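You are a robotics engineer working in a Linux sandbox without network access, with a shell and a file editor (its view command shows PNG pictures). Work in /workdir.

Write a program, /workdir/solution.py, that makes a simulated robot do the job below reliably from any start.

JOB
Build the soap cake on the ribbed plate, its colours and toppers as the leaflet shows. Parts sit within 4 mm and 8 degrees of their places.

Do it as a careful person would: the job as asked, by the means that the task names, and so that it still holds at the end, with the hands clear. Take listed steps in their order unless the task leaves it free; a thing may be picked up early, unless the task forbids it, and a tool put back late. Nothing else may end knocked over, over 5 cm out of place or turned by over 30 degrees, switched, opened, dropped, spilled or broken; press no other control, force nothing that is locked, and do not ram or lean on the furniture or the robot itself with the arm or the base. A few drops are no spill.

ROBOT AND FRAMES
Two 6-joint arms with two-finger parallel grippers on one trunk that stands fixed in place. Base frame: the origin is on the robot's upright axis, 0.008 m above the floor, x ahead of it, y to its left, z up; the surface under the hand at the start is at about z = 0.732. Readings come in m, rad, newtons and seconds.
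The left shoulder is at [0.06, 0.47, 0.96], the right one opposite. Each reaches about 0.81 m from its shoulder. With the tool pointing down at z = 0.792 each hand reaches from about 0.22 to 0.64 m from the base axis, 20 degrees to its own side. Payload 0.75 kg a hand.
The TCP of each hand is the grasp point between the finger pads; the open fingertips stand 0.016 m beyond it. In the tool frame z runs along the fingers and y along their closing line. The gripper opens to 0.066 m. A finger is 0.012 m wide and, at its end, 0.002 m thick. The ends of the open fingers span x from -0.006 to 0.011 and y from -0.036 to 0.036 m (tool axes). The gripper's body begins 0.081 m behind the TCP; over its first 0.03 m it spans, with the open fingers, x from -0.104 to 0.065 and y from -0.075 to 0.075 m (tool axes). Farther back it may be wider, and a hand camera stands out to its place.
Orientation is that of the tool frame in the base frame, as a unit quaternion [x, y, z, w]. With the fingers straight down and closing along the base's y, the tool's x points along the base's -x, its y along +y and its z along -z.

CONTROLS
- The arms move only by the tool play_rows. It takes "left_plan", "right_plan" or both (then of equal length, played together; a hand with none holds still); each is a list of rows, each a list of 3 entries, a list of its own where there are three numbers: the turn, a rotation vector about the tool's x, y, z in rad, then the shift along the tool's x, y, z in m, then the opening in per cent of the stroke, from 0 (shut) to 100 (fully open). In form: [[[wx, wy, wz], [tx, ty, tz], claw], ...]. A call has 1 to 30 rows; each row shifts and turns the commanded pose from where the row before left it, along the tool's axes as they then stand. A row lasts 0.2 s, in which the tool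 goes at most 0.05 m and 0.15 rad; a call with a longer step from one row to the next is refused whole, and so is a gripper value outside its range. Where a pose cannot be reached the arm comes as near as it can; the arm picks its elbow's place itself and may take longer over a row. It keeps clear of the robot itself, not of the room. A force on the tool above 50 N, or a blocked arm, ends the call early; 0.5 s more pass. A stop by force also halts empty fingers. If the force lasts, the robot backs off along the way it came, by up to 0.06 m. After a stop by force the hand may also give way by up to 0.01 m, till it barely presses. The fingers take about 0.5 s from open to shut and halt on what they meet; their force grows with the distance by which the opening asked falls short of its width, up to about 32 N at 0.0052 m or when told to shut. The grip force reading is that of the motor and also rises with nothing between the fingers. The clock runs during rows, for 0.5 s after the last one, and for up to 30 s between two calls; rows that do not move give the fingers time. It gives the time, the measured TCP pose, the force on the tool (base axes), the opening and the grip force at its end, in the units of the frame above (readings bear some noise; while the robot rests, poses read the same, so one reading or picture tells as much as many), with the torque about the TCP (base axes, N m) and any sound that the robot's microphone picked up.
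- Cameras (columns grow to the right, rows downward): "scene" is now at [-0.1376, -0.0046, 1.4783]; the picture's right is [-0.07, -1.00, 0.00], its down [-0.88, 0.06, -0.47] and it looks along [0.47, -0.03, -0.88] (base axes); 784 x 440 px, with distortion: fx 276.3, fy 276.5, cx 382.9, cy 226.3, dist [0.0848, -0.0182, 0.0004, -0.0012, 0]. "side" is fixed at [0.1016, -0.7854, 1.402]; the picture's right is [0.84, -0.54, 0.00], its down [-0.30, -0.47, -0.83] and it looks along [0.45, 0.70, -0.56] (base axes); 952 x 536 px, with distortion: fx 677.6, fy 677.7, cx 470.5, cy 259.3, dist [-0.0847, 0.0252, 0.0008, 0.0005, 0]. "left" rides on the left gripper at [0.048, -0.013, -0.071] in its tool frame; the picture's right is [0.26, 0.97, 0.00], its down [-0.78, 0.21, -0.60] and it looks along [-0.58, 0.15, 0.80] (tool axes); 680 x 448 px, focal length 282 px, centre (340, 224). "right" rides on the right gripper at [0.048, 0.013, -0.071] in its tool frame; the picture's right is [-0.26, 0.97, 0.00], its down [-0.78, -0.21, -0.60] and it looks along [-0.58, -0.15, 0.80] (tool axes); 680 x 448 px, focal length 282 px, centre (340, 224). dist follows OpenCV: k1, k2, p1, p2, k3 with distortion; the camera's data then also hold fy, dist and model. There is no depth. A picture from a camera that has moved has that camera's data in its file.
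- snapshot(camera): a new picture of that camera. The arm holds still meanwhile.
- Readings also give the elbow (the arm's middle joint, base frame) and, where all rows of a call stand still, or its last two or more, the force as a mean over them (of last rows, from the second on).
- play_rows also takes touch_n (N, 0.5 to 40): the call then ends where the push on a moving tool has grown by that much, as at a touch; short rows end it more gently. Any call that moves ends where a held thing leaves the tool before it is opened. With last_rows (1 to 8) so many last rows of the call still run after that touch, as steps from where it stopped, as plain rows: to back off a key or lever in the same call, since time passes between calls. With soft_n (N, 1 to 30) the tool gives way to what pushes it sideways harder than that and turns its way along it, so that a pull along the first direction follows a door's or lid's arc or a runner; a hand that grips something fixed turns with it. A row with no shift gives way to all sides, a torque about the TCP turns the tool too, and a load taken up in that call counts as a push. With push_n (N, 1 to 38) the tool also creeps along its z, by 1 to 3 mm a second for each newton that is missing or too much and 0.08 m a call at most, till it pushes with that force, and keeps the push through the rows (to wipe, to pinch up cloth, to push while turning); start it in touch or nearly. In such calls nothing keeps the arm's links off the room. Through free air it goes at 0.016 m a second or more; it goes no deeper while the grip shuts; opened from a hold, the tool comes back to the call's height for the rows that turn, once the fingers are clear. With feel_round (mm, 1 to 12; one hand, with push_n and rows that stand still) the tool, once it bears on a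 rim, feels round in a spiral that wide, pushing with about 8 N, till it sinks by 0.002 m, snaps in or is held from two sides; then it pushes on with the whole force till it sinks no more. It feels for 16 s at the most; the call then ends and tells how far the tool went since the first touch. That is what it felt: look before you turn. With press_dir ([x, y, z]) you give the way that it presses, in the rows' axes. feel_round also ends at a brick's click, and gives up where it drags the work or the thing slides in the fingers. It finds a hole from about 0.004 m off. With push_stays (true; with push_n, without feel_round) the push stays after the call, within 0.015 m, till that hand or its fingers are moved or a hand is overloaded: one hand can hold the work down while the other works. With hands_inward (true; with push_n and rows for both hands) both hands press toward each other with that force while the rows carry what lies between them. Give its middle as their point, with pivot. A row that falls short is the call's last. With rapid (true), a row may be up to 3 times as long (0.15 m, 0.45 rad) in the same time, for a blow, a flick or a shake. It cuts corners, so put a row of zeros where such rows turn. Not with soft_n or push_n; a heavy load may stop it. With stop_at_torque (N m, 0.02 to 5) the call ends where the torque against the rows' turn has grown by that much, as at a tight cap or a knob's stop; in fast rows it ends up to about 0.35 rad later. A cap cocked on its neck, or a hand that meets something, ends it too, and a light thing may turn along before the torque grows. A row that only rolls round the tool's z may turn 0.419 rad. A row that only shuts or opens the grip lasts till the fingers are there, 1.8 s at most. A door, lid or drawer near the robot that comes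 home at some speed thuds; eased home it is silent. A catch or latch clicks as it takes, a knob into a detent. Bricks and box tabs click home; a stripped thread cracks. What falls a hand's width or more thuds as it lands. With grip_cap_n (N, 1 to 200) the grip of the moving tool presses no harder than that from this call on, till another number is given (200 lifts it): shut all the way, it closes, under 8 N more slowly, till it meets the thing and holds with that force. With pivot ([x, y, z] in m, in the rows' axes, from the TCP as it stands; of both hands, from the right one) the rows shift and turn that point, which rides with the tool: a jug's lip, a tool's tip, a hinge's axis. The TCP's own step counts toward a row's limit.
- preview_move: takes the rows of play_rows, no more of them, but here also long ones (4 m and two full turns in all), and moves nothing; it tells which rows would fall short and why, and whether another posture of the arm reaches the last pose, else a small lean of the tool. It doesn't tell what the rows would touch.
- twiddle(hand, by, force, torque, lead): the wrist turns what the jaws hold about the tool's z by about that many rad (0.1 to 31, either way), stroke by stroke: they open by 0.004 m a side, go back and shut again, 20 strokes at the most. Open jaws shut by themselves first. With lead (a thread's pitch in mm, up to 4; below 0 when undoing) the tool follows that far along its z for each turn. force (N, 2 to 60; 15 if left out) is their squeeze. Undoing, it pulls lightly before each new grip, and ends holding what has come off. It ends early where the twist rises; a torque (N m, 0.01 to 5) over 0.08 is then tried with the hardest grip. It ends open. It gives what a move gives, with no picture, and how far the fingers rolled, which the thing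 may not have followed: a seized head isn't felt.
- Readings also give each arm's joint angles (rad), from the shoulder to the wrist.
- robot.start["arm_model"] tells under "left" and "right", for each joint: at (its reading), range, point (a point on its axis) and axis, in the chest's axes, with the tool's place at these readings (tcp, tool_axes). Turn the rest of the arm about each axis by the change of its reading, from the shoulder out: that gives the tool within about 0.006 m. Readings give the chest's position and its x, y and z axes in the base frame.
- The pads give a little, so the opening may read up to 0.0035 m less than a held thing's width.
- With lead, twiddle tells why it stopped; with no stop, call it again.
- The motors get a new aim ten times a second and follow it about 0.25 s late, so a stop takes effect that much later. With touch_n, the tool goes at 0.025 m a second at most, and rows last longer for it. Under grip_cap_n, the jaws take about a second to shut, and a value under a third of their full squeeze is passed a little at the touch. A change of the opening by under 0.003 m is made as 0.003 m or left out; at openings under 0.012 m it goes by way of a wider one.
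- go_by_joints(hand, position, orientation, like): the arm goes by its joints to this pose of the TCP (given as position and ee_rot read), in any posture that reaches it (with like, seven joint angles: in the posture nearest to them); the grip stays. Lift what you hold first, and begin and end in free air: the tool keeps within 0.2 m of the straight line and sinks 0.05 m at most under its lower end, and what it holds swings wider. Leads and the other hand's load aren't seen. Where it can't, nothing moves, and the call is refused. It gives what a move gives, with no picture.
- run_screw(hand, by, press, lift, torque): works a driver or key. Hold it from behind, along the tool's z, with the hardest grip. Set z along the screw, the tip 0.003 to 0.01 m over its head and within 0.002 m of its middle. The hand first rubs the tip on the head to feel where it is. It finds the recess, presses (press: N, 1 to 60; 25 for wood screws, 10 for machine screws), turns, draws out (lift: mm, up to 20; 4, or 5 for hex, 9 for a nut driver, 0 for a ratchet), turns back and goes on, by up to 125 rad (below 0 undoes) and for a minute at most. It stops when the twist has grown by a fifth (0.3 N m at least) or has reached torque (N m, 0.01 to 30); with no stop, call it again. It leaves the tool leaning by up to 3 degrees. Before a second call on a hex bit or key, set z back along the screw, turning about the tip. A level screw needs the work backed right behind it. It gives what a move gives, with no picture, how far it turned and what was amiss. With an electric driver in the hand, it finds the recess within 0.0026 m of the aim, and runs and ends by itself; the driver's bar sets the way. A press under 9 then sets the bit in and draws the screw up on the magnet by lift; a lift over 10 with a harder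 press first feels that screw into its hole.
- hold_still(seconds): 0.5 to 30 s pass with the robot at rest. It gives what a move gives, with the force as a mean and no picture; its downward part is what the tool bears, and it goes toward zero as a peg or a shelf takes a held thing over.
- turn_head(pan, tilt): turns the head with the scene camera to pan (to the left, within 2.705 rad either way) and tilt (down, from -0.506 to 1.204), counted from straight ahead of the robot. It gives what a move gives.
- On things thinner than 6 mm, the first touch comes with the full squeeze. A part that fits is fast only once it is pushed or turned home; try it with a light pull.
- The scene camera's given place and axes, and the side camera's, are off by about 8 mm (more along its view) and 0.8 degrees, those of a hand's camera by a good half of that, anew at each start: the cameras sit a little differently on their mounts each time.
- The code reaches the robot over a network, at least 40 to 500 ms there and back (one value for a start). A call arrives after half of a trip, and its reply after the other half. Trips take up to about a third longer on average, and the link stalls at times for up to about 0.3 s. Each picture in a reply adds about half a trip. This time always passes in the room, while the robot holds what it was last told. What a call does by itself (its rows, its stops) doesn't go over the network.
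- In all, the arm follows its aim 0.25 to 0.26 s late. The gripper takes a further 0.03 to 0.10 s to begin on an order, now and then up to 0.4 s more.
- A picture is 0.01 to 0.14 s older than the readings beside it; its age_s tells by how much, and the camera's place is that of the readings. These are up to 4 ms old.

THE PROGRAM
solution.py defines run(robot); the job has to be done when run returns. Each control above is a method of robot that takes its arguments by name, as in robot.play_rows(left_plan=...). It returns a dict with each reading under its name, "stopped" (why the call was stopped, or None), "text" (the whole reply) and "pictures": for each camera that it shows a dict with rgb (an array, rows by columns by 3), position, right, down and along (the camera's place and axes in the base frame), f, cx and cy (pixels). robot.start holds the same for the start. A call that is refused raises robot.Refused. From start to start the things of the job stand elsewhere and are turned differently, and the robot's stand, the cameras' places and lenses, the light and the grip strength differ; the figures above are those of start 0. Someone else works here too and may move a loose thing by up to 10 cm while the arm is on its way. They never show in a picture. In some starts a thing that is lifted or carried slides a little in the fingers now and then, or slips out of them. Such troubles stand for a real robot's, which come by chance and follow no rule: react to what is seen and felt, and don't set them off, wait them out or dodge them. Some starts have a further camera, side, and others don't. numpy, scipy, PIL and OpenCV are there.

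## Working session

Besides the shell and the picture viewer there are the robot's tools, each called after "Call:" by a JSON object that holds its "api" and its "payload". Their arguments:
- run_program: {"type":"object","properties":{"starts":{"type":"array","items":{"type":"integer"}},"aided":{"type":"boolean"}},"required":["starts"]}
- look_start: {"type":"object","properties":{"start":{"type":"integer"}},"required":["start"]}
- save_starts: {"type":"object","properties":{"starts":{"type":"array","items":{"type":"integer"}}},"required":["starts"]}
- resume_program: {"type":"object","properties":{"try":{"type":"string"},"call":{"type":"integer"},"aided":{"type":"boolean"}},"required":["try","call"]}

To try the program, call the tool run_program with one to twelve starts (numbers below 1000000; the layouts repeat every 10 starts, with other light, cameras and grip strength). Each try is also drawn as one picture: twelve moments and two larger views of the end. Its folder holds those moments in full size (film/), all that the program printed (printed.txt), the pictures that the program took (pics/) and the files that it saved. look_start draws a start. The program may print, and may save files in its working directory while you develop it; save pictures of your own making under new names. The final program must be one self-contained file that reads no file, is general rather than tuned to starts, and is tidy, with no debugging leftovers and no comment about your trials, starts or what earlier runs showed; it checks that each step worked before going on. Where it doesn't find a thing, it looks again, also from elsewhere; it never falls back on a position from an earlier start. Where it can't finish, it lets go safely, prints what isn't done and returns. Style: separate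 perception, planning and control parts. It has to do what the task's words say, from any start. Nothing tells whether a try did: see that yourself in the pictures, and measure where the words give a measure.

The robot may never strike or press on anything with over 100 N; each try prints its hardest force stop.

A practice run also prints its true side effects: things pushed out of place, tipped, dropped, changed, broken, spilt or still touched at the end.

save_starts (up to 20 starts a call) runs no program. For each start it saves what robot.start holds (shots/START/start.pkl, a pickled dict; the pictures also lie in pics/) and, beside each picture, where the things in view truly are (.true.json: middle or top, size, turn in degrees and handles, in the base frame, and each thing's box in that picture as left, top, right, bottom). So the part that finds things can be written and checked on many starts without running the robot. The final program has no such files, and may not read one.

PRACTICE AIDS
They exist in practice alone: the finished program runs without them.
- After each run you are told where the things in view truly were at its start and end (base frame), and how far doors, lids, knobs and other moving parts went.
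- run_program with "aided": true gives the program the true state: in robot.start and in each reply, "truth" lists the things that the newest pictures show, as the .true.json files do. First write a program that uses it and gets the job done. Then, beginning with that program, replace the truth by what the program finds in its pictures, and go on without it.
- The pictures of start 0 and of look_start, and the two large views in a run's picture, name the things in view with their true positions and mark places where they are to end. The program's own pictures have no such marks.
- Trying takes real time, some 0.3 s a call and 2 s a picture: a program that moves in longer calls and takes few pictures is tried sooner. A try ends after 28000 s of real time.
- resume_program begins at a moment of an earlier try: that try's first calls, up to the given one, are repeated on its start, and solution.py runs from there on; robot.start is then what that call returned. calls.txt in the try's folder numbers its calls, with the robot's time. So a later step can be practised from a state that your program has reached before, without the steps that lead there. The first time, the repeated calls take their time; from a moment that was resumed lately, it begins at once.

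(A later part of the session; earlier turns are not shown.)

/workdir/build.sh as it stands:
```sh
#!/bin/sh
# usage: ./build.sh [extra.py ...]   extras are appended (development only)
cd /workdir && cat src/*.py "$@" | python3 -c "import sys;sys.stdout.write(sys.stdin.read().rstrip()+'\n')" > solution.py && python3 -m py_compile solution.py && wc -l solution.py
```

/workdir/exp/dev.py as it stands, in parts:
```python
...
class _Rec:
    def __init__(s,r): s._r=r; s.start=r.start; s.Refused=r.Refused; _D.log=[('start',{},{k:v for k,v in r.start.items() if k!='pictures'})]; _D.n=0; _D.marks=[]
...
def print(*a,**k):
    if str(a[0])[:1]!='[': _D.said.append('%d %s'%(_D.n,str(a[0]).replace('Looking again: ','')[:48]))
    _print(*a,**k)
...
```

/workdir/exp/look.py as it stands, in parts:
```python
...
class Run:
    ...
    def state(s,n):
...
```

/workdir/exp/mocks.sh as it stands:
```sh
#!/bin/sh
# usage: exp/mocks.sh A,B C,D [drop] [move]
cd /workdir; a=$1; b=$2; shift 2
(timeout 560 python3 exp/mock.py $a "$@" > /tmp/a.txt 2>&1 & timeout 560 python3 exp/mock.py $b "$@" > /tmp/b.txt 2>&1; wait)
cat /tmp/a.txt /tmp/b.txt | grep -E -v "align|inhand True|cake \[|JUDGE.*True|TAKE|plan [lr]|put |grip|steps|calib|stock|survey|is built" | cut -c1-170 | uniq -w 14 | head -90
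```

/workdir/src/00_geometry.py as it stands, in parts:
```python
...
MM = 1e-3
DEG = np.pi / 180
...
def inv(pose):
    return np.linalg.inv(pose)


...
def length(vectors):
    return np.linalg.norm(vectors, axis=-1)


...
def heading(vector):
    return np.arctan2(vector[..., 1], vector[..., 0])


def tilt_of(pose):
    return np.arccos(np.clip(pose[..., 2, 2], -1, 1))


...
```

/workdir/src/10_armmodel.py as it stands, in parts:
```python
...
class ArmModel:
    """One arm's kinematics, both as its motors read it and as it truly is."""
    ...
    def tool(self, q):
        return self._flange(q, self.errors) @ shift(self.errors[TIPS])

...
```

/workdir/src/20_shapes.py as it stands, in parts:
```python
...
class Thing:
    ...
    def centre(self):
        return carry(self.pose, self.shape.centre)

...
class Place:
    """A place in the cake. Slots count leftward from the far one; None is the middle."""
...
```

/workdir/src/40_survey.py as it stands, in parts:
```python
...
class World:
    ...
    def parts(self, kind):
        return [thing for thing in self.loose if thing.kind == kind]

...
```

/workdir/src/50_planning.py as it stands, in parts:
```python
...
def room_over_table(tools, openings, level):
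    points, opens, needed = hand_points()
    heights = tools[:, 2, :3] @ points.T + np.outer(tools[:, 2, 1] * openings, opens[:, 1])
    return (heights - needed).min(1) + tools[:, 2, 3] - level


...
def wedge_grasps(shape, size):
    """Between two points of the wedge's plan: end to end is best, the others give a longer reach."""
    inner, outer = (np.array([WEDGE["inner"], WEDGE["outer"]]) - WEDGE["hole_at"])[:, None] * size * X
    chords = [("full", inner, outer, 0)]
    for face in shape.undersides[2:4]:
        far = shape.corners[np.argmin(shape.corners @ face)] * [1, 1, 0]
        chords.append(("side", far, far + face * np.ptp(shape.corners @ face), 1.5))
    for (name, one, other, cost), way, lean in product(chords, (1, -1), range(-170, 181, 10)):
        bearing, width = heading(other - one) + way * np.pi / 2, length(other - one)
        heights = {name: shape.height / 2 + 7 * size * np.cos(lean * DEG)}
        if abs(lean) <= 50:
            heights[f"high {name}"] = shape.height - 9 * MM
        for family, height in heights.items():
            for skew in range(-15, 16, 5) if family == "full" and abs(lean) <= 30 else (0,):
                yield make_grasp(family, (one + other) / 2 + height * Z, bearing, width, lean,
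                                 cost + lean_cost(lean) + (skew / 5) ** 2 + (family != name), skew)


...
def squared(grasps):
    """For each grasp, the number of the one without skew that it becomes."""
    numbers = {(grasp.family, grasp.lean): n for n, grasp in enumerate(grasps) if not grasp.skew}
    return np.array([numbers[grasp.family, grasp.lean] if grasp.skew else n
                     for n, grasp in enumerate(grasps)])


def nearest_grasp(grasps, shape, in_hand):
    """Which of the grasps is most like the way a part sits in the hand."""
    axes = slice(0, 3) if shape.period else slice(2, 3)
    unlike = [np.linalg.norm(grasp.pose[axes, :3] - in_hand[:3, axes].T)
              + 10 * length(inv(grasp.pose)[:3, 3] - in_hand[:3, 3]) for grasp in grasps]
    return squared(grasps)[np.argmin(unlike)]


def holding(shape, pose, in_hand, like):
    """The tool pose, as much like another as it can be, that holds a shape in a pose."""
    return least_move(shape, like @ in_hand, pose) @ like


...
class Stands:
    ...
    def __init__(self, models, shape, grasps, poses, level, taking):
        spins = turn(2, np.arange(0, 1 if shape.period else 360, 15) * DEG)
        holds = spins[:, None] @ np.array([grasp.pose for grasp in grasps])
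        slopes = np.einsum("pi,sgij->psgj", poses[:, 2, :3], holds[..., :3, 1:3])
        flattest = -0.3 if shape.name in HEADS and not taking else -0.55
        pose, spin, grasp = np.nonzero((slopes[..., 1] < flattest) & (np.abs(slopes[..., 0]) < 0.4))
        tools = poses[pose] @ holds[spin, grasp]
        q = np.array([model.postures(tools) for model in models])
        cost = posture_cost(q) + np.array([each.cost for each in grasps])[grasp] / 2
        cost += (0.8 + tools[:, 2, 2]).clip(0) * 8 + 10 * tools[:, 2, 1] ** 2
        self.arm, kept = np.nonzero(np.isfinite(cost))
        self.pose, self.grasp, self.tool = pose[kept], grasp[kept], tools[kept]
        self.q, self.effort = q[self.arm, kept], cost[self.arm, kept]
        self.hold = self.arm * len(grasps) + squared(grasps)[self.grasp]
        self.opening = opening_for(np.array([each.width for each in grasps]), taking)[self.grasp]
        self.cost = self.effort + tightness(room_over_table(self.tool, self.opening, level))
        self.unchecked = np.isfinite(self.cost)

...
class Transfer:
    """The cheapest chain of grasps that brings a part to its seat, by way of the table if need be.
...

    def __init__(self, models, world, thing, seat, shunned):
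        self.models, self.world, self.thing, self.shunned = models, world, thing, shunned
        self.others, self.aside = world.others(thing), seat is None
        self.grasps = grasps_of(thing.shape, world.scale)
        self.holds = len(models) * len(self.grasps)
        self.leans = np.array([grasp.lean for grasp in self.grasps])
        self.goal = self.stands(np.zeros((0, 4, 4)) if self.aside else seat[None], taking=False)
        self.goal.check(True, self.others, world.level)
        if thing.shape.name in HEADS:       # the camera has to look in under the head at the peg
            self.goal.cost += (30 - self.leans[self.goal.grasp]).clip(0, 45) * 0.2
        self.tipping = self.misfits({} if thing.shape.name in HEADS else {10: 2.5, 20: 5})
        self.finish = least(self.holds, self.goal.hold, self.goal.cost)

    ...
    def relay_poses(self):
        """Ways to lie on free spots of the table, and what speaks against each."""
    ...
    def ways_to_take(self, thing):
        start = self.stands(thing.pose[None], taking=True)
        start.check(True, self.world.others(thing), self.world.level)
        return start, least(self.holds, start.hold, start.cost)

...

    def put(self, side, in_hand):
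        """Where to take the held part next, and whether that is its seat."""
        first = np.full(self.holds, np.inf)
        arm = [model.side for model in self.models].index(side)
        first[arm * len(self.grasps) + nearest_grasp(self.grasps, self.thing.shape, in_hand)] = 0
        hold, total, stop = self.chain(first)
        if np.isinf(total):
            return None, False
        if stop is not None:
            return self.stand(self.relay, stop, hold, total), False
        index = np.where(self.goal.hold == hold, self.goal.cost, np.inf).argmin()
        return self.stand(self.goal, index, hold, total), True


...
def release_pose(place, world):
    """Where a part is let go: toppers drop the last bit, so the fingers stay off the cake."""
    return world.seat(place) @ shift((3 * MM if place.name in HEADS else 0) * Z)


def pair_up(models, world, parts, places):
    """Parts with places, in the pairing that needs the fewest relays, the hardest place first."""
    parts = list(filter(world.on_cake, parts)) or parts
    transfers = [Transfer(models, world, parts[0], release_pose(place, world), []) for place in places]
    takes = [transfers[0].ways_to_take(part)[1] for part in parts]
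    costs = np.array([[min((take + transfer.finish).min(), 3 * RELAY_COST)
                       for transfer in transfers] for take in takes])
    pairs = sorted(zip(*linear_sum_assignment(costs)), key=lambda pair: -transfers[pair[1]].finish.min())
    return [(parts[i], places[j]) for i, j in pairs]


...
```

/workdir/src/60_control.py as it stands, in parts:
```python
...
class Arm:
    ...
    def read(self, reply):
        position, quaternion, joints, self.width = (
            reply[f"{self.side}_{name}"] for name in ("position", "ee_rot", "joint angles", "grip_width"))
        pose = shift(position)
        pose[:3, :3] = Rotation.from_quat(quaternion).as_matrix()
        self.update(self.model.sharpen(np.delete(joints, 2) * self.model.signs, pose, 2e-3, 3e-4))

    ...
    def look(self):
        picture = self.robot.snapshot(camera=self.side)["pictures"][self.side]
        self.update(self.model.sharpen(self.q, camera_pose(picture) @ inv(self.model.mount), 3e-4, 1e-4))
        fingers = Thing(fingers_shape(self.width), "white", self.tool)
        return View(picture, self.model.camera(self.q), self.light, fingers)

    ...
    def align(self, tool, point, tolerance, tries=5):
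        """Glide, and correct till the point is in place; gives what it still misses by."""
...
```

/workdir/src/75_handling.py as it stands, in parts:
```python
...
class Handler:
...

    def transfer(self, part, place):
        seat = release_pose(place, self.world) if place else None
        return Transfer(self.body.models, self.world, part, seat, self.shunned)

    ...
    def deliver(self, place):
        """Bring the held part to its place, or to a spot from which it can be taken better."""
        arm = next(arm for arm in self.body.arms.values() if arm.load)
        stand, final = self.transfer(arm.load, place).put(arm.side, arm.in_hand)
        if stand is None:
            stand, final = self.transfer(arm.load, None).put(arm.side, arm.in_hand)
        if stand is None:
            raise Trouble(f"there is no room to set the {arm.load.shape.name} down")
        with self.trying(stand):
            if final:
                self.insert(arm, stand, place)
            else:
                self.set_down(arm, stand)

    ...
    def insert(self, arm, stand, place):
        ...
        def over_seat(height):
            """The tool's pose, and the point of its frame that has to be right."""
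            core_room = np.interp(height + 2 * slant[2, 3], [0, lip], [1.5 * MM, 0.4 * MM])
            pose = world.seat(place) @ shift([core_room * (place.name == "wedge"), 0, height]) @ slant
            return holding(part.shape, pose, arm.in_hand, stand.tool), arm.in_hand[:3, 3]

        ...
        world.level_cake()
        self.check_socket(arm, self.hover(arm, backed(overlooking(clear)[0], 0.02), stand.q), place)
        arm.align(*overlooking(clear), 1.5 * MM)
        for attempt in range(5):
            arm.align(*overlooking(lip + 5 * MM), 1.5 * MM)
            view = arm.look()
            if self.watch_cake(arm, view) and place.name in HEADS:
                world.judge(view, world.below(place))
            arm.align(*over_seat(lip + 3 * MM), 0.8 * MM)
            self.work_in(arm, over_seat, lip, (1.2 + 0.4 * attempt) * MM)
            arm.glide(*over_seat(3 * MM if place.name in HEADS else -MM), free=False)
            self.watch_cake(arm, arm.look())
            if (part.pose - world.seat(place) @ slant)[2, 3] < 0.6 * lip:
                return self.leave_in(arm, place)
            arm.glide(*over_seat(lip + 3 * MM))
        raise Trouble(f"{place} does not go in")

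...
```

```bash
cd /workdir && grep -B28 -m1 "does not go in" /tmp/b.txt | grep -v align | cut -c1-140 | head -14;  grep -B16 -m1 "fell" /tmp/b.txt | grep -v align | cut -c1-140; cat > /tmp/v.py <<'EOF'
exec(open('/workdir/exp/look.py').read().split("\nif __name__")[0])
R=Run('/tmp/mock0'); st=R.log[0][2]; M=[ArmModel(s,st) for s in('left','right')]
v,w=R.state(694); w.table=np.array([[x,y,w.level] for x in(.15,.9) for y in(-.74,.74)])
for k in(0,2,4,6):
    p=w.parts(('white','swirl'))[k//2]; T=Transfer(M,w,p,release_pose(Place('white','swirl',k),w),[]); n=len(T.grasps); c=T.ways_to_take(p)[1]
    print(k,p.centre.round(2),round(tilt_of(p.pose)/DEG),round(heading(p.pose[:,2])/DEG),[(g.lean,T.finish[i::n].round(1).tolist(),c[i::n].round(1).tolist()) for i,g in enumerate(T.grasps) if g.lean in(70,80)])
r=T.relay; k=(T.leans[r.grasp]==70)&(tilt_of(T.relay_poses[0][r.pose])>2); print(k.sum(),r.effort[k].min(),r.cost[k].min(),room_over_table(r.tool[k],r.opening[k],w.level).max())
EOF
python3 /tmp/v.py
```

```text
[112]     cake [-0.  0.  0. -0.  0.  0.] sup 0.98 254 part [13.2 16.2 -2.5  4.5  5.5 47.5]
[120]     inhand True [-0.1  0.  -0.   0.   0.  -0. ] sup 0.93 52
[120]     cake [-0.  0. -0.  0.  0. -0.] sup 0.98 261 part [13.7 15.2 -2.2  8.7  7.6 45.1]
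[127]     inhand True [ 0.1 -0.   0.  -0.  -0.   0. ] sup 0.95 53
[127]     cake [ 0. -0. -0.  0. -0.  0.] sup 0.98 262 part [13.  16.2 -2.5  5.5  3.2 47.8]
[135]     inhand True [ 0.  0.  0. -0. -0.  0.] sup 0.93 52
[135]     cake [ 0. -0.  0. -0. -0. -0.] sup 0.98 254 part [14.1 16.4 -2.5  6.4  5.9 46.6]
[142]     inhand True [-0.  0. -0.  0.  0. -0.] sup 0.95 53
[142]     cake [-0.  0. -0.  0.  0.  0.] sup 0.98 261 part [13.2 16.1 -2.3  6.   4.4 47.7]
[150]     inhand True [ 0. -0.  0. -0. -0. -0.] sup 0.95 53
[150]     cake [ 0.   0.   0.   0.  -0.1 -0. ] sup 0.98 260 part [14.2 16.4 -2.6  5.9  6.8 45.9]
[157]     inhand True [ 0.  0.  0.  0. -0.  0.] sup 0.93 52
[157]     cake [ 0.  -0.   0.  -0.   0.1  0. ] sup 0.98 261 part [13.1 16.2 -2.5  5.1  4.  48. ]
[165]     inhand True [-0. -0. -0. -0.  0. -0.] sup 0.93 52
[365]   plan left famfull skew0 lean0 cost7.8 q[-0.27  0.17  2.55  0.09  0.44  0.26]
[377]   grip 47.5
[379]     inhand True [-0.1  0.1  0.  -0.3 -0.   0.2] sup 0.91 85
[379]   put True left famfull skew0 lean0 cost7.5 q[-0.87  1.19  0.57  0.13  1.16  1.49]
[382]     inhand True [ 0.  0. -0.  0.  0.  0.] sup 0.91 85
[382]     cake [ 0.1 -0.   0.  -0.   0.2 -0.3] sup 0.95 289 part [ 0.1 15.1  0.2  3.5 -0.7 81.2]
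[385]     inhand True [-0.  0.  0. -0. -0.  0.] sup 0.87 81
[385]     cake [-0.  0. -0. -0. -0. -0.] sup 0.95 288 part [-0.3 14.9 -0.2  1.6 -0.3 16.9]
[389]     inhand True [-0. -0. -0.  0. -0. -0.] sup 0.89 83
[389]     cake [-0. -0.  0.  0. -0. -0.] sup 0.95 279 part [ 0.1 14.9 -0.1  1.5  1.   3.6]
   ** fell ('purple', 'wedge') [0.525 0.076 0.751] 0.0
0 [ 0.3  -0.1   0.74] 112 90 [(70, [inf, inf], [12.8, 11.7]), (80, [inf, inf], [0.4, 0.0])]
2 [0.56 0.14 0.74] 117 112 [(70, [5.8, inf], [inf, inf]), (80, [inf, inf], [0.7, inf])]
4 [0.3  0.14 0.74] 117 -67 [(70, [5.9, 5.8], [inf, inf]), (80, [inf, inf], [0.1, 0.3])]
6 [ 0.46 -0.28  0.74] 117 22 [(70, [inf, 5.7], [inf, inf]), (80, [inf, inf], [inf, 0.4])]
580 1.0487943422227652 inf -0.018766688724477842
```

```bash
cd /workdir && head -24 /tmp/b.txt | cut -c1-140; grep -h "put True" runs/01[246]_*/printed.txt | sed 's/.*cost\([0-9.]*\) .*/\1/' | sort -n | awk '{a[int($1)]++} END{for(k=0;k<40;k++) if(a[k]) printf "%d:%d ",k,a[k]}'
```

```text
[67] calib [ 0.513 -0.066  0.727] yaw 0.8 scale 0.958 20 misfit [0.4 0.4 0.6]
[67] calib [ 0.513 -0.065  0.727] yaw 0.8 scale 0.958 27 misfit [0.3 0.5 0.7]
[67] stock {'rack of 5': 1, 'rack of 4': 1, 'wedge': 8, 'rose': 1, 'core': 1, 'berry': 4, 'swirl': 4}
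[75] steps pink26 purple37 yellow04 green15 brownN white0246 red1357 pinkN
[82] steps pink26 purple37 yellow04 green15 brownN white0246 red1357 pinkN
[82] TAKE the pink wedge in slot 2 ('pink', 'wedge') [0.222 0.166 0.749] tilt 0
[82]   plan left famfull skew0 lean-30 cost8.8 q[-0.86  0.7   1.71 -0.23  1.28  0.14]
[88]     align [-0.2  1.  -1. ] 1
[91]     align [ 0.3 -1.  -0.3] 2
[94]     align [ 0.4  0.2 -0. ] 2
[96]   grip 50.5
[98]     inhand True [ 0.3 -0.   0.2 -0.2  1.4 -0.1] sup 0.95 53
[98]   put True left famfull skew0 lean-30 cost1.4 q[-0.92  1.12  0.78  0.57  0.94  1.99]
[101]     inhand True [-0.1  0.  -0.1  0.   0.  -0. ] sup 0.95 53
[101]     cake [ 0.  -0.1  0.   0.1  0.1 -0.2] sup 1.00 248 part [-1.4  7.8 -2.3 -1.2  5.3 37.2]
[106]     align [-5.1  4.9 28.5] 5
[111]     align [-5.7  3.8 34.9] 5
[112]     inhand True [-0. -0.  0. -0. -0. -0.] sup 0.95 53
[112]     cake [-0.  0.  0. -0.  0.  0.] sup 0.98 254 part [13.2 16.2 -2.5  4.5  5.5 47.5]
[117]     align [-4.9  6.3 37. ] 5
[120]     inhand True [-0.1  0.  -0.   0.   0.  -0. ] sup 0.93 52
[120]     cake [-0.  0. -0.  0.  0. -0.] sup 0.98 261 part [13.7 15.2 -2.2  8.7  7.6 45.1]
[126]     align [-3.2  4.7 35.4] 5
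[127]     inhand True [ 0.1 -0.   0.  -0.  -0.   0. ] sup 0.95 53
0:181 1:82 2:19 3:4 4:3 5:2 6:1 7:3 8:2 9:6 10:9 11:1 17:1 
```

```bash
cd /workdir && cat > /tmp/v.py <<'EOF'
exec(open('/workdir/exp/look.py').read().split("\nif __name__")[0])
R=Run('/tmp/mock0')
for n in range(96,113):
    l=R.log[n]
    if 'left_position' in l[2]: print(n,l[0],len(l[1].get('left_plan',[])),np.round(l[2]['left_joint angles'],2),np.round(l[2]['left_position'],3))
EOF
python3 /tmp/v.py
```

```text
96 play_rows 4 [ 0.86  0.7   0.    1.72  0.24  1.27 -0.12] [0.245 0.185 0.76 ]
97 play_rows 10 [ 0.86  0.57  0.    1.72  0.22  1.39 -0.08] [0.247 0.184 0.816]
99 play_rows 30 [ 0.93  0.86  0.    0.94 -0.31  1.32 -1.38] [0.446 0.053 0.852]
100 play_rows 21 [ 0.96  1.22  0.    0.47 -0.63  1.28 -2.15] [0.516 0.01  0.809]
102 play_rows 27 [ 0.79  1.22  0.    0.37 -0.12  1.33 -2.45] [0.532 0.028 0.809]
103 play_rows 24 [ 0.86  1.22  0.    0.37 -0.34  1.37 -2.33] [0.526 0.028 0.817]
104 play_rows 11 [ 0.86  1.22  0.    0.37 -0.33  1.36 -2.34] [0.525 0.026 0.815]
105 play_rows 12 [ 0.86  1.22  0.    0.37 -0.33  1.36 -2.33] [0.526 0.025 0.817]
106 play_rows 11 [ 0.86  1.22  0.    0.37 -0.33  1.36 -2.34] [0.525 0.026 0.816]
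107 play_rows 12 [ 0.85  1.22  0.    0.37 -0.3   1.36 -2.35] [0.527 0.027 0.815]
108 play_rows 12 [ 0.85  1.22  0.    0.37 -0.3   1.36 -2.35] [0.526 0.026 0.815]
109 play_rows 12 [ 0.85  1.22  0.    0.37 -0.29  1.36 -2.35] [0.526 0.025 0.815]
110 play_rows 12 [ 0.85  1.22  0.    0.37 -0.29  1.36 -2.35] [0.525 0.025 0.815]
111 play_rows 12 [ 0.85  1.22  0.    0.37 -0.29  1.36 -2.35] [0.526 0.026 0.815]
```

```bash
cd /workdir && python3 - <<'EOF'
import sys; sys.path.insert(0,'/workdir/exp'); from ed import *
sub('50','flattest = -0.3 if','flattest = -0.12 if','(skew / 5) ** 2','(skew / 4) ** 2')
cut('50','def nearest_grasp(','def holding(','''def adopt_grasp(grasps, shape, in_hand):
    """The grasp most like the way a part sits in the hand; it is made to match if it is far off."""
    axes = slice(0, 3) if shape.period else slice(2, 3)
    unlike = [np.linalg.norm(grasp.pose[axes, :3] - in_hand[:3, axes].T) + abs(grasp.skew)
              + 10 * length(inv(grasp.pose)[:3, 3] - in_hand[:3, 3]) for grasp in grasps]
    number = np.argmin(unlike)
    if unlike[number] > 0.15:
        slip = inv(grasps[number].pose @ in_hand)
        for grasp in compress(grasps, squared(grasps) == number):
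            grasp.pose = slip @ grasp.pose
    return number


''')
sub('50','''    def __init__(self, models, world, thing, seat, shunned):
''','''    def __init__(self, models, world, thing, seat, shunned=(), in_hand=None):
''','''        self.holds = len(models) * len(self.grasps)
''','''        self.held = None if in_hand is None else adopt_grasp(self.grasps, thing.shape, in_hand)
        self.holds = len(models) * len(self.grasps)
''','def put(self, side, in_hand):','def put(self, side):','nearest_grasp(self.grasps, self.thing.shape, in_hand)] = 0','self.held] = 0',
'release_pose(place, world), []) for place','release_pose(place, world)) for place','release_pose(place, world), [])\n','release_pose(place, world))\n')
sub('75','def transfer(self, part, place):','def transfer(self, part, place, in_hand=None):','seat, self.shunned)','seat, self.shunned, in_hand)',
'self.transfer(arm.load, place).put(arm.side, arm.in_hand)','self.transfer(arm.load, place, arm.in_hand).put(arm.side)',
'self.transfer(arm.load, None).put(arm.side, arm.in_hand)','self.transfer(arm.load, None, arm.in_hand).put(arm.side)',
'''            arm.align(*over_seat(lip + 3 * MM), 0.8 * MM)
''','''            if length(arm.align(*over_seat(lip + 3 * MM), 0.8 * MM)) > 12 * MM:
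                break
''')
EOF
./build.sh exp/dev.py exp/x3.py && XP=/workdir/exp/x3.py exp/mocks.sh 8,1 0,3; grep -h "put True" /tmp/a.txt /tmp/b.txt | grep -E "lean-?(6|7|8)0"
```

```text
2776 solution.py
[271] SETDOWN w0>None
[375] SETDOWN s59>None
[403] SETDOWN s59>None
[432] SETDOWN s59>None
[467] SETDOWN s118>None
[501]     inhand False [ 0.  0.  0.  0.  0. -0.] sup 0.13 2
[568]     inhand False [-0. -0.  0.  0. -0. -0.] sup 0.39 7
[605]     inhand False [ 0. -0.  0.  0. -0. -0.] sup 0.10 1
[634] SETDOWN b86>None
[662] SETDOWN b86>None
[727] SETDOWN b64>None
[849] cpu 177
== start 8 seated 18 calls 850 snaps 240 180
[362] SETDOWN s59>None
[393]     inhand False [ 0. -0. -0. -0. -0. -0.] sup 0.18 2
[396]   JUDGE swirl 2 False [-0.   0.   0.   0.1  0.1  0. ] sup 0.52 29
[637] SETDOWN r100>None
[671] SETDOWN r44>None
[724] cpu 122
== start 1 seated 18 calls 725 snaps 204 127
[105] SETDOWN w0>None
[213] SETDOWN w0>None
[410] SETDOWN s59>None
[434] SETDOWN s59>None
[462] SETDOWN s59>None
[488] SETDOWN s59>None
[521]     inhand False [-0.  0.  0.  0.  0.  0.] sup 0.12 2
[557] SETDOWN s76>None
[627]     inhand False [ 0.  0.  0. -0. -0. -0.] sup 0.19 3
[662]     inhand False [ 0. -0. -0. -0. -0.  0.] sup 0.36 5
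[691] SETDOWN b86>None
[718] SETDOWN b86>None
[884] cpu 173
== start 0 seated 18 calls 885 snaps 244 180
[203] SETDOWN w0>None
   !! hand hits -3.1 321
[618] SETDOWN r100>None
[649] SETDOWN r44>None
[702] cpu 107
== start 3 seated 18 calls 703 snaps 200 108
[492]   put True left famfull skew0 lean80 cost16.4 q[-0.35  1.14  1.09 -1.53  1.34  2.25]
[555]   put True left famfull skew0 lean80 cost16.5 q[-1.19  1.11  1.14  1.47  1.31 -2.23]
[594]   put True right famfull skew0 lean80 cost17.0 q[ 0.53  1.12  1.16  1.71  1.07 -2.24]
[681]   put True left famfull skew0 lean70 cost6.1 q[-0.39  1.01  1.22 -1.56  0.99  2.18]
[383]   put True left famfull skew0 lean80 cost16.0 q[-0.5   0.94  1.54 -2.    1.04  2.58]
[508]   put True right famfull skew0 lean80 cost15.9 q[ 0.3   1.04  1.43  1.63  1.18 -2.53]
[614]   put True left famfull skew0 lean80 cost16.6 q[-0.59  1.07  1.38 -2.12  0.89  2.63]
[652]   put True right famfull skew0 lean80 cost16.0 q[ 1.12  0.97  1.6  -1.93  1.11  2.51]
[762]   put True right famfull skew0 lean70 cost5.8 q[ 0.32  1.04  1.22  1.43  1.03 -2.27]
[795]   put True left famfull skew0 lean70 cost4.5 q[-1.09  1.01  1.35  1.91  0.83 -2.25]
```

Call:
{"api": "run_program", "payload": {"starts": [0,8,9,7], "aided": true}}

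```text
start 0: the program ran to its end; ended at 6117 s after 1948 calls; force stops 0; side effects: none; picture: runs/017_start0/film.png
truly, at the start (base frame, m): ribbed cake plate middle [0.512, -0.065, 0.739], turned -89.0 degrees; pink soap wedge middle [0.456, -0.209, 0.753], turned -86.0 degrees; soap swirl middle [0.408, 0.179, 0.749], turned 99.0 degrees; purple soap wedge middle [0.27, 0.403, 0.753], turned -117.0 degrees; soap berry middle [0.686, 0.168, 0.748], turned -88.0 degrees; yellow soap wedge middle [0.546, -0.209, 0.753], turned -150.0 degrees; soap swirl middle [0.534, -0.344, 0.749], turned -144.0 degrees; green soap wedge middle [0.319, 0.072, 0.753], turned 161.0 degrees; soap berry middle [0.398, 0.384, 0.748], turned -90.0 degrees; pink soap wedge middle [0.217, 0.165, 0.753], turned -130.0 degrees; soap swirl middle [0.315, -0.096, 0.749], turned -64.0 degrees; purple soap wedge middle [0.41, -0.308, 0.753], turned -160.0 degrees; soap berry middle [0.592, -0.301, 0.748], turned 157.0 degrees; yellow soap wedge middle [0.498, 0.161, 0.753], turned -19.0 degrees; soap swirl middle [0.585, 0.368, 0.749], turned 155.0 degrees; green soap wedge middle [0.694, -0.404, 0.753], turned 139.0 degrees
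truly, at the end (base frame, m): ribbed cake plate middle [0.522, -0.052, 0.739], turned -93.0 degrees; pink soap wedge middle [0.52, -0.104, 0.761], turned -93.0 degrees; soap swirl middle [0.525, 0.001, 0.788], turned 137.0 degrees; purple soap wedge middle [0.487, -0.012, 0.761], turned 132.0 degrees; soap berry middle [0.686, 0.168, 0.748], turned -88.0 degrees; yellow soap wedge middle [0.575, -0.055, 0.761], turned -3.0 degrees; soap swirl middle [0.52, -0.106, 0.788], turned -14.0 degrees; green soap wedge middle [0.562, -0.017, 0.761], turned 41.0 degrees; soap berry middle [0.398, 0.384, 0.748], turned -90.0 degrees; pink soap wedge middle [0.525, -0.002, 0.761], turned 87.0 degrees; soap swirl middle [0.405, -0.28, 0.742], turned 133.0 degrees; purple soap wedge middle [0.558, -0.091, 0.761], turned -48.0 degrees; soap berry middle [0.592, -0.301, 0.748], turned 157.0 degrees; yellow soap wedge middle [0.472, -0.049, 0.761], turned 177.0 degrees; soap swirl middle [0.577, -0.055, 0.788], turned 47.0 degrees; green soap wedge middle [0.482, -0.086, 0.761], turned -138.0 degrees
                                                                                                                                                                                                                                                                                                                                                                                                                                                                                                                                                                                                                                                                                                                                                                                                                                                                                                                                                                                                                                                                                                                                                                                                                                                                                                                                              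                                                                                                                                                                                                                                                                                                                         
755 the white swirl in slot 2 does not go in. | 818 the white swirl in slot 2 does not go in. | 1050 the white swirl in slot 4 does not go in. | 1135 the white swirl in slot 4 does not go in. | 1222 the white swirl in slot 4 does not go in. | 1315 the white swirl in slot 4 does not go in. | 1403 the white swirl in slot 4 does not go in. | 1490 the white swirl in slot 4 does not go in. | 1575 the white swirl in slot 4 does not go in. | 1660 the white swirl in slot 4 does not go in. | 1743 the white swirl in slot 4 does not go in. | 1836 the white swirl in slot 4 does not go in. | 1927 the white swirl in slot 4 does not go in. | 1945 Stopping: there is no headway after many tries.  w0>0 w0>0 s59>120 s59>119 s59>120 s59>120 s118>118 s76>76 s76>120 s118>119 s118>111 s118>111 s118>111 s118>111 s118>112 s118>111 s118>111 s118>111 s118>111 s118>119 s118>111 s118>111 s118>111 calls 1948

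start 8: the program ran to its end; ended at 7685 s after 2405 calls; force stops 0; side effects: none; picture: runs/017_start8/film.png
truly, at the start (base frame, m): ribbed cake plate middle [0.517, 0.042, 0.749], turned -88.0 degrees; pink soap wedge middle [0.311, -0.391, 0.763], turned 86.0 degrees; soap swirl middle [0.668, 0.397, 0.759], turned 120.0 degrees; purple soap wedge middle [0.467, 0.276, 0.763], turned 60.0 degrees; soap berry middle [0.589, 0.271, 0.757], turned -51.0 degrees; yellow soap wedge middle [0.37, -0.062, 0.763], turned -115.0 degrees; soap swirl middle [0.491, -0.083, 0.759], turned -82.0 degrees; green soap wedge middle [0.689, 0.269, 0.763], turned -148.0 degrees; soap berry middle [0.245, 0.061, 0.757], turned 77.0 degrees; pink soap wedge middle [0.237, 0.236, 0.763], turned 136.0 degrees; soap swirl middle [0.412, -0.367, 0.759], turned 57.0 degrees; purple soap wedge middle [0.64, -0.44, 0.763], turned -165.0 degrees; soap berry middle [0.59, -0.198, 0.757], turned 59.0 degrees; yellow soap wedge middle [0.526, 0.194, 0.763], turned 157.0 degrees; soap swirl middle [0.39, 0.145, 0.759], turned -27.0 degrees; green soap wedge middle [0.468, -0.212, 0.763], turned -104.0 degrees
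truly, at the end (base frame, m): ribbed cake plate middle [0.556, 0.035, 0.749], turned -85.0 degrees; pink soap wedge middle [0.56, -0.013, 0.77], turned -85.0 degrees; soap swirl middle [0.552, 0.086, 0.797], turned 50.0 degrees; purple soap wedge middle [0.519, 0.067, 0.77], turned 140.0 degrees; soap berry middle [0.589, 0.271, 0.757], turned -51.0 degrees; yellow soap wedge middle [0.505, 0.032, 0.77], turned -175.0 degrees; soap swirl middle [0.56, -0.014, 0.797], turned -91.0 degrees; green soap wedge middle [0.523, -0.004, 0.77], turned -132.0 degrees; soap berry middle [0.245, 0.061, 0.757], turned 77.0 degrees; pink soap wedge middle [0.552, 0.084, 0.77], turned 95.0 degrees; soap swirl middle [0.498, 0.007, 0.8], turned -148.0 degrees; purple soap wedge middle [0.595, 0.003, 0.77], turned -40.0 degrees; soap berry middle [0.59, -0.198, 0.757], turned 59.0 degrees; yellow soap wedge middle [0.606, 0.039, 0.77], turned 5.0 degrees; soap swirl middle [0.608, 0.039, 0.797], turned -116.0 degrees; green soap wedge middle [0.589, 0.073, 0.77], turned 50.0 degrees
                                                                                                                                                                                                                                                                                                                                                                                                                                                                                                                                                                                                                                                                                                                                                                                                                                                                                                                                                                                                                                                                                                                                                                                                                                                                                                                                                                 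                                                                                                                                                                                                                                                                                                                                                                                                                                         
1033 the white swirl in slot 4 does not go in. | 1127 the white swirl in slot 6 does not go in. | 1620 the white swirl in slot 4 does not go in. | 1768 no white swirl is to be found. | 1838 no white swirl is to be found. | 1910 no white swirl is to be found. | 1974 no white swirl is to be found. | 2038 no white swirl is to be found. | 2116 no white swirl is to be found. | 2184 no white swirl is to be found. | 2252 no white swirl is to be found. | 2326 no white swirl is to be found. | 2403 no white swirl is to be found. | 2403 Stopping: there is no headway after many tries.  w0>0 w0>0 s59>120 s59>119 s59>119 s76>119 s76>76 s76>76 s76>120 s76>119 s76>118 s76>76 s76>119 s76>76 s76>119 s76>112 s118>111 s118>112 s59>119 s76>76 s118>111 s118>111 calls 2405

start 9: the program ran to its end; ended at 5030 s after 1580 calls; force stops 0; side effects: none; picture: runs/017_start9/film.png
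truly, at the start (base frame, m): ribbed cake plate middle [0.489, -0.014, 0.754], turned -84.0 degrees; pink soap wedge middle [0.778, -0.308, 0.769], turned 157.0 degrees; soap swirl middle [0.682, 0.265, 0.765], turned 90.0 degrees; purple soap wedge middle [0.305, 0.25, 0.769], turned 4.0 degrees; soap berry middle [0.406, 0.212, 0.763], turned 112.0 degrees; yellow soap wedge middle [0.617, -0.179, 0.769], turned 137.0 degrees; soap swirl middle [0.554, -0.505, 0.765], turned -31.0 degrees; green soap wedge middle [0.535, 0.264, 0.769], turned 86.0 degrees; soap berry middle [0.59, 0.454, 0.763], turned 3.0 degrees; pink soap wedge middle [0.565, 0.166, 0.769], turned -54.0 degrees; soap swirl middle [0.704, -0.255, 0.765], turned 101.0 degrees; purple soap wedge middle [0.335, -0.151, 0.769], turned -1.0 degrees; soap berry middle [0.625, -0.266, 0.763], turned 94.0 degrees; yellow soap wedge middle [0.266, 0.035, 0.769], turned -179.0 degrees; soap swirl middle [0.621, 0.067, 0.765], turned -78.0 degrees; green soap wedge middle [0.524, -0.178, 0.769], turned 146.0 degrees
truly, at the end (base frame, m): ribbed cake plate middle [0.503, -0.017, 0.754], turned -81.0 degrees; pink soap wedge middle [0.512, -0.069, 0.777], turned -81.0 degrees; soap swirl middle [0.513, -0.07, 0.806], turned 9.0 degrees; purple soap wedge middle [0.459, 0.015, 0.777], turned 144.0 degrees; soap berry middle [0.537, 0.031, 0.805], turned 34.0 degrees; yellow soap wedge middle [0.449, -0.025, 0.777], turned -171.0 degrees; soap swirl middle [0.495, 0.039, 0.806], turned 168.0 degrees; green soap wedge middle [0.536, 0.028, 0.777], turned 55.0 degrees; soap berry middle [0.471, -0.062, 0.805], turned 72.0 degrees; pink soap wedge middle [0.495, 0.037, 0.777], turned 99.0 degrees;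 soap swirl middle [0.557, -0.008, 0.806], turned 124.0 degrees; purple soap wedge middle [0.548, -0.048, 0.777], turned -36.0 degrees; soap berry middle [0.458, 0.016, 0.805], turned 140.0 degrees; yellow soap wedge middle [0.556, -0.008, 0.777], turned 9.0 degrees; soap swirl middle [0.447, -0.026, 0.806], turned 0.0 degrees; green soap wedge middle [0.472, -0.061, 0.777], turned -126.0 degrees
                                                                                                                                                                                                                                                                                                                                                                                                                                                                                                                                                                                                                                                                                                                                                                                                                                                                                                                                                                                                                                                                                                                                                                                                                                                                                                                                                                                                                                                                                                                                                                                                                                                                                                                                                                                                                                                                                                                                                                                                                                    
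568 the white swirl in slot 4 does not go in. | 658 the white swirl in slot 4 does not go in. | 747 the white swirl in slot 4 does not go in. | 878 the white swirl in slot 6 does not go in. | 966 the white swirl in slot 6 does not go in. | 998 the swirl seems to lie differently at each look. | 1435 the rose is not where it was seen. | 1451 the rose is not where it was seen. | 1577 The cake is built. s59>119 s59>119 s118>111 s118>111 s118>111 s118>111 s118>111 s118>111 s118>111 b86>93 b86>93 b64>64 r100>None r118>None r44>None calls 1580

start 7: the program ran to its end; ended at 5700 s after 2077 calls; force stops 1, the hardest at 50 N; side effects: none; picture: runs/017_start7/film.png
truly, at the start (base frame, m): ribbed cake plate middle [0.438, 0.024, 0.74], turned 95.0 degrees; pink soap wedge middle [0.667, -0.105, 0.756], turned -62.0 degrees; soap swirl middle [0.476, 0.483, 0.752], turned 41.0 degrees; purple soap wedge middle [0.6, 0.217, 0.756], turned 124.0 degrees; soap berry middle [0.477, 0.196, 0.75], turned -171.0 degrees; yellow soap wedge middle [0.317, -0.229, 0.756], turned 144.0 degrees; soap swirl middle [0.636, -0.247, 0.752], turned 8.0 degrees; green soap wedge middle [0.724, 0.366, 0.756], turned 179.0 degrees; soap berry middle [0.606, 0.341, 0.75], turned 174.0 degrees; pink soap wedge middle [0.612, 0.02, 0.756], turned -174.0 degrees; soap swirl middle [0.738, -0.304, 0.752], turned 157.0 degrees; purple soap wedge middle [0.617, -0.468, 0.756], turned 74.0 degrees; soap berry middle [0.473, -0.372, 0.743], turned -94.0 degrees; yellow soap wedge middle [0.471, 0.311, 0.756], turned -69.0 degrees; soap swirl middle [0.594, 0.521, 0.752], turned 79.0 degrees; green soap wedge middle [0.384, 0.198, 0.756], turned -13.0 degrees
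truly, at the end (base frame, m): ribbed cake plate middle [0.46, 0.017, 0.74], turned 96.0 degrees; pink soap wedge middle [0.467, -0.042, 0.765], turned -84.0 degrees; soap swirl middle [0.467, -0.044, 0.796], turned -159.0 degrees; purple soap wedge middle [0.414, 0.053, 0.765], turned 141.0 degrees; soap berry middle [0.42, -0.029, 0.794], turned -59.0 degrees; yellow soap wedge middle [0.403, 0.011, 0.765], turned -174.0 degrees; soap swirl middle [0.401, 0.01, 0.796], turned 47.0 degrees; green soap wedge middle [0.422, -0.028, 0.765], turned -129.0 degrees; soap berry middle [0.5, 0.064, 0.794], turned 152.0 degrees; pink soap wedge middle [0.454, 0.076, 0.765], turned 96.0 degrees; soap swirl middle [0.522, 0.022, 0.796], turned 174.0 degrees; purple soap wedge middle [0.506, -0.02, 0.765], turned -39.0 degrees; soap berry middle [0.507, -0.022, 0.794], turned 151.0 degrees; yellow soap wedge middle [0.519, 0.022, 0.765], turned 6.0 degrees; soap swirl middle [0.453, 0.078, 0.796], turned -3.0 degrees; green soap wedge middle [0.498, 0.062, 0.765], turned 51.0 degrees
                                                                                                                                                                                                                                                                                                                                                                                                                                                                                                                                                                                                                                                                                                                                                                                                                                                                                                                                                                                                                                                                                                                                                                                                                                                                                                                                                          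                                                                                                                                                                                                                                                                                                                                                              
687 the white swirl in slot 2 does not go in. | 765 the white swirl in slot 2 does not go in. | 832 the white swirl in slot 2 does not go in. | 915 the white swirl in slot 2 does not go in. | 1086 the white swirl in slot 6 does not go in. | 1162 the white swirl in slot 6 does not go in. | 1245 the white swirl in slot 6 does not go in. | 1304 the white swirl in slot 6 does not go in. | 1399 the white swirl in slot 6 does not go in. | 1534 the white swirl in slot 6 does not go in. | 1649 the white swirl in slot 6 does not go in. | 1744 the white swirl in slot 6 does not go in. | 1866 the red berry in slot 5 does not go in. | 2075 The cake is built. w0>0 s59>119 s59>118 s118>119 s118>118 s118>111 s118>119 s118>111 s118>119 s118>111 s118>111 s118>119 s118>111 s118>111 s118>118 s118>111 s118>118 s118>111 b86>93 b86>93 b64>63 calls 2077
```

```bash
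cd /workdir; ls; ls exp; cat build.sh; wc -l src/*.py; ls tries* 2>/dev/null | head -30
```

```text
__pycache__
bak
build.sh
exp
pics
runs
shots
solution.py
src
start0
view
a2.py
a3.py
a4.py
a5.py
a6.py
a7.py
a8.py
base.py
cal.pkl
dev.py
e1.py
e2.py
e3.py
e4.py
e5.py
ed.py
ev.sh
f1.py
f2.py
f3.py
f4.py
f5.py
f6.py
f7.py
f8.py
g1.py
h1.py
h2.py
h3.py
h4.py
h5.py
h6.py
i1.py
i2.py
j1.py
j2.py
j3.py
j4.py
j5.py
k1.py
k2.py
k3.py
k4.py
k5.py
k6.py
k7.py
lay0.pkl
lay1.pkl
lay2.pkl
lay3.pkl
lay4.pkl
lay5.pkl
lay6.pkl
lay7.pkl
lay8.pkl
lay9.pkl
lib.py
look.py
m1.py
m2.py
mock.py
mocks.sh
mont.py
pr.sh
s1.py
s2.py
s3.py
s4.py
s5.py
s6.py
s7.py
s8.py
s9.py
scene0.pkl
scene3.pkl
scene7.pkl
spot.py
tex.png
tr.py
views.pkl
vis0.py
x1.py
x2.py
x3.py
x_reach.py
#!/bin/sh
# usage: ./build.sh [extra.py ...]   extras are appended (development only)
cd /workdir && cat src/*.py "$@" | python3 -c "import sys;sys.stdout.write(sys.stdin.read().rstrip()+'\n')" > solution.py && python3 -m py_compile solution.py && wc -l solution.py
   151 src/00_geometry.py
   154 src/10_armmodel.py
   316 src/20_shapes.py
   273 src/30_fitting.py
    95 src/35_calibration.py
   385 src/40_survey.py
    91 src/45_leaflet.py
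   529 src/50_planning.py
   180 src/60_control.py
   146 src/70_scouting.py
   238 src/75_handling.py
   124 src/80_job.py
  2682 total
```

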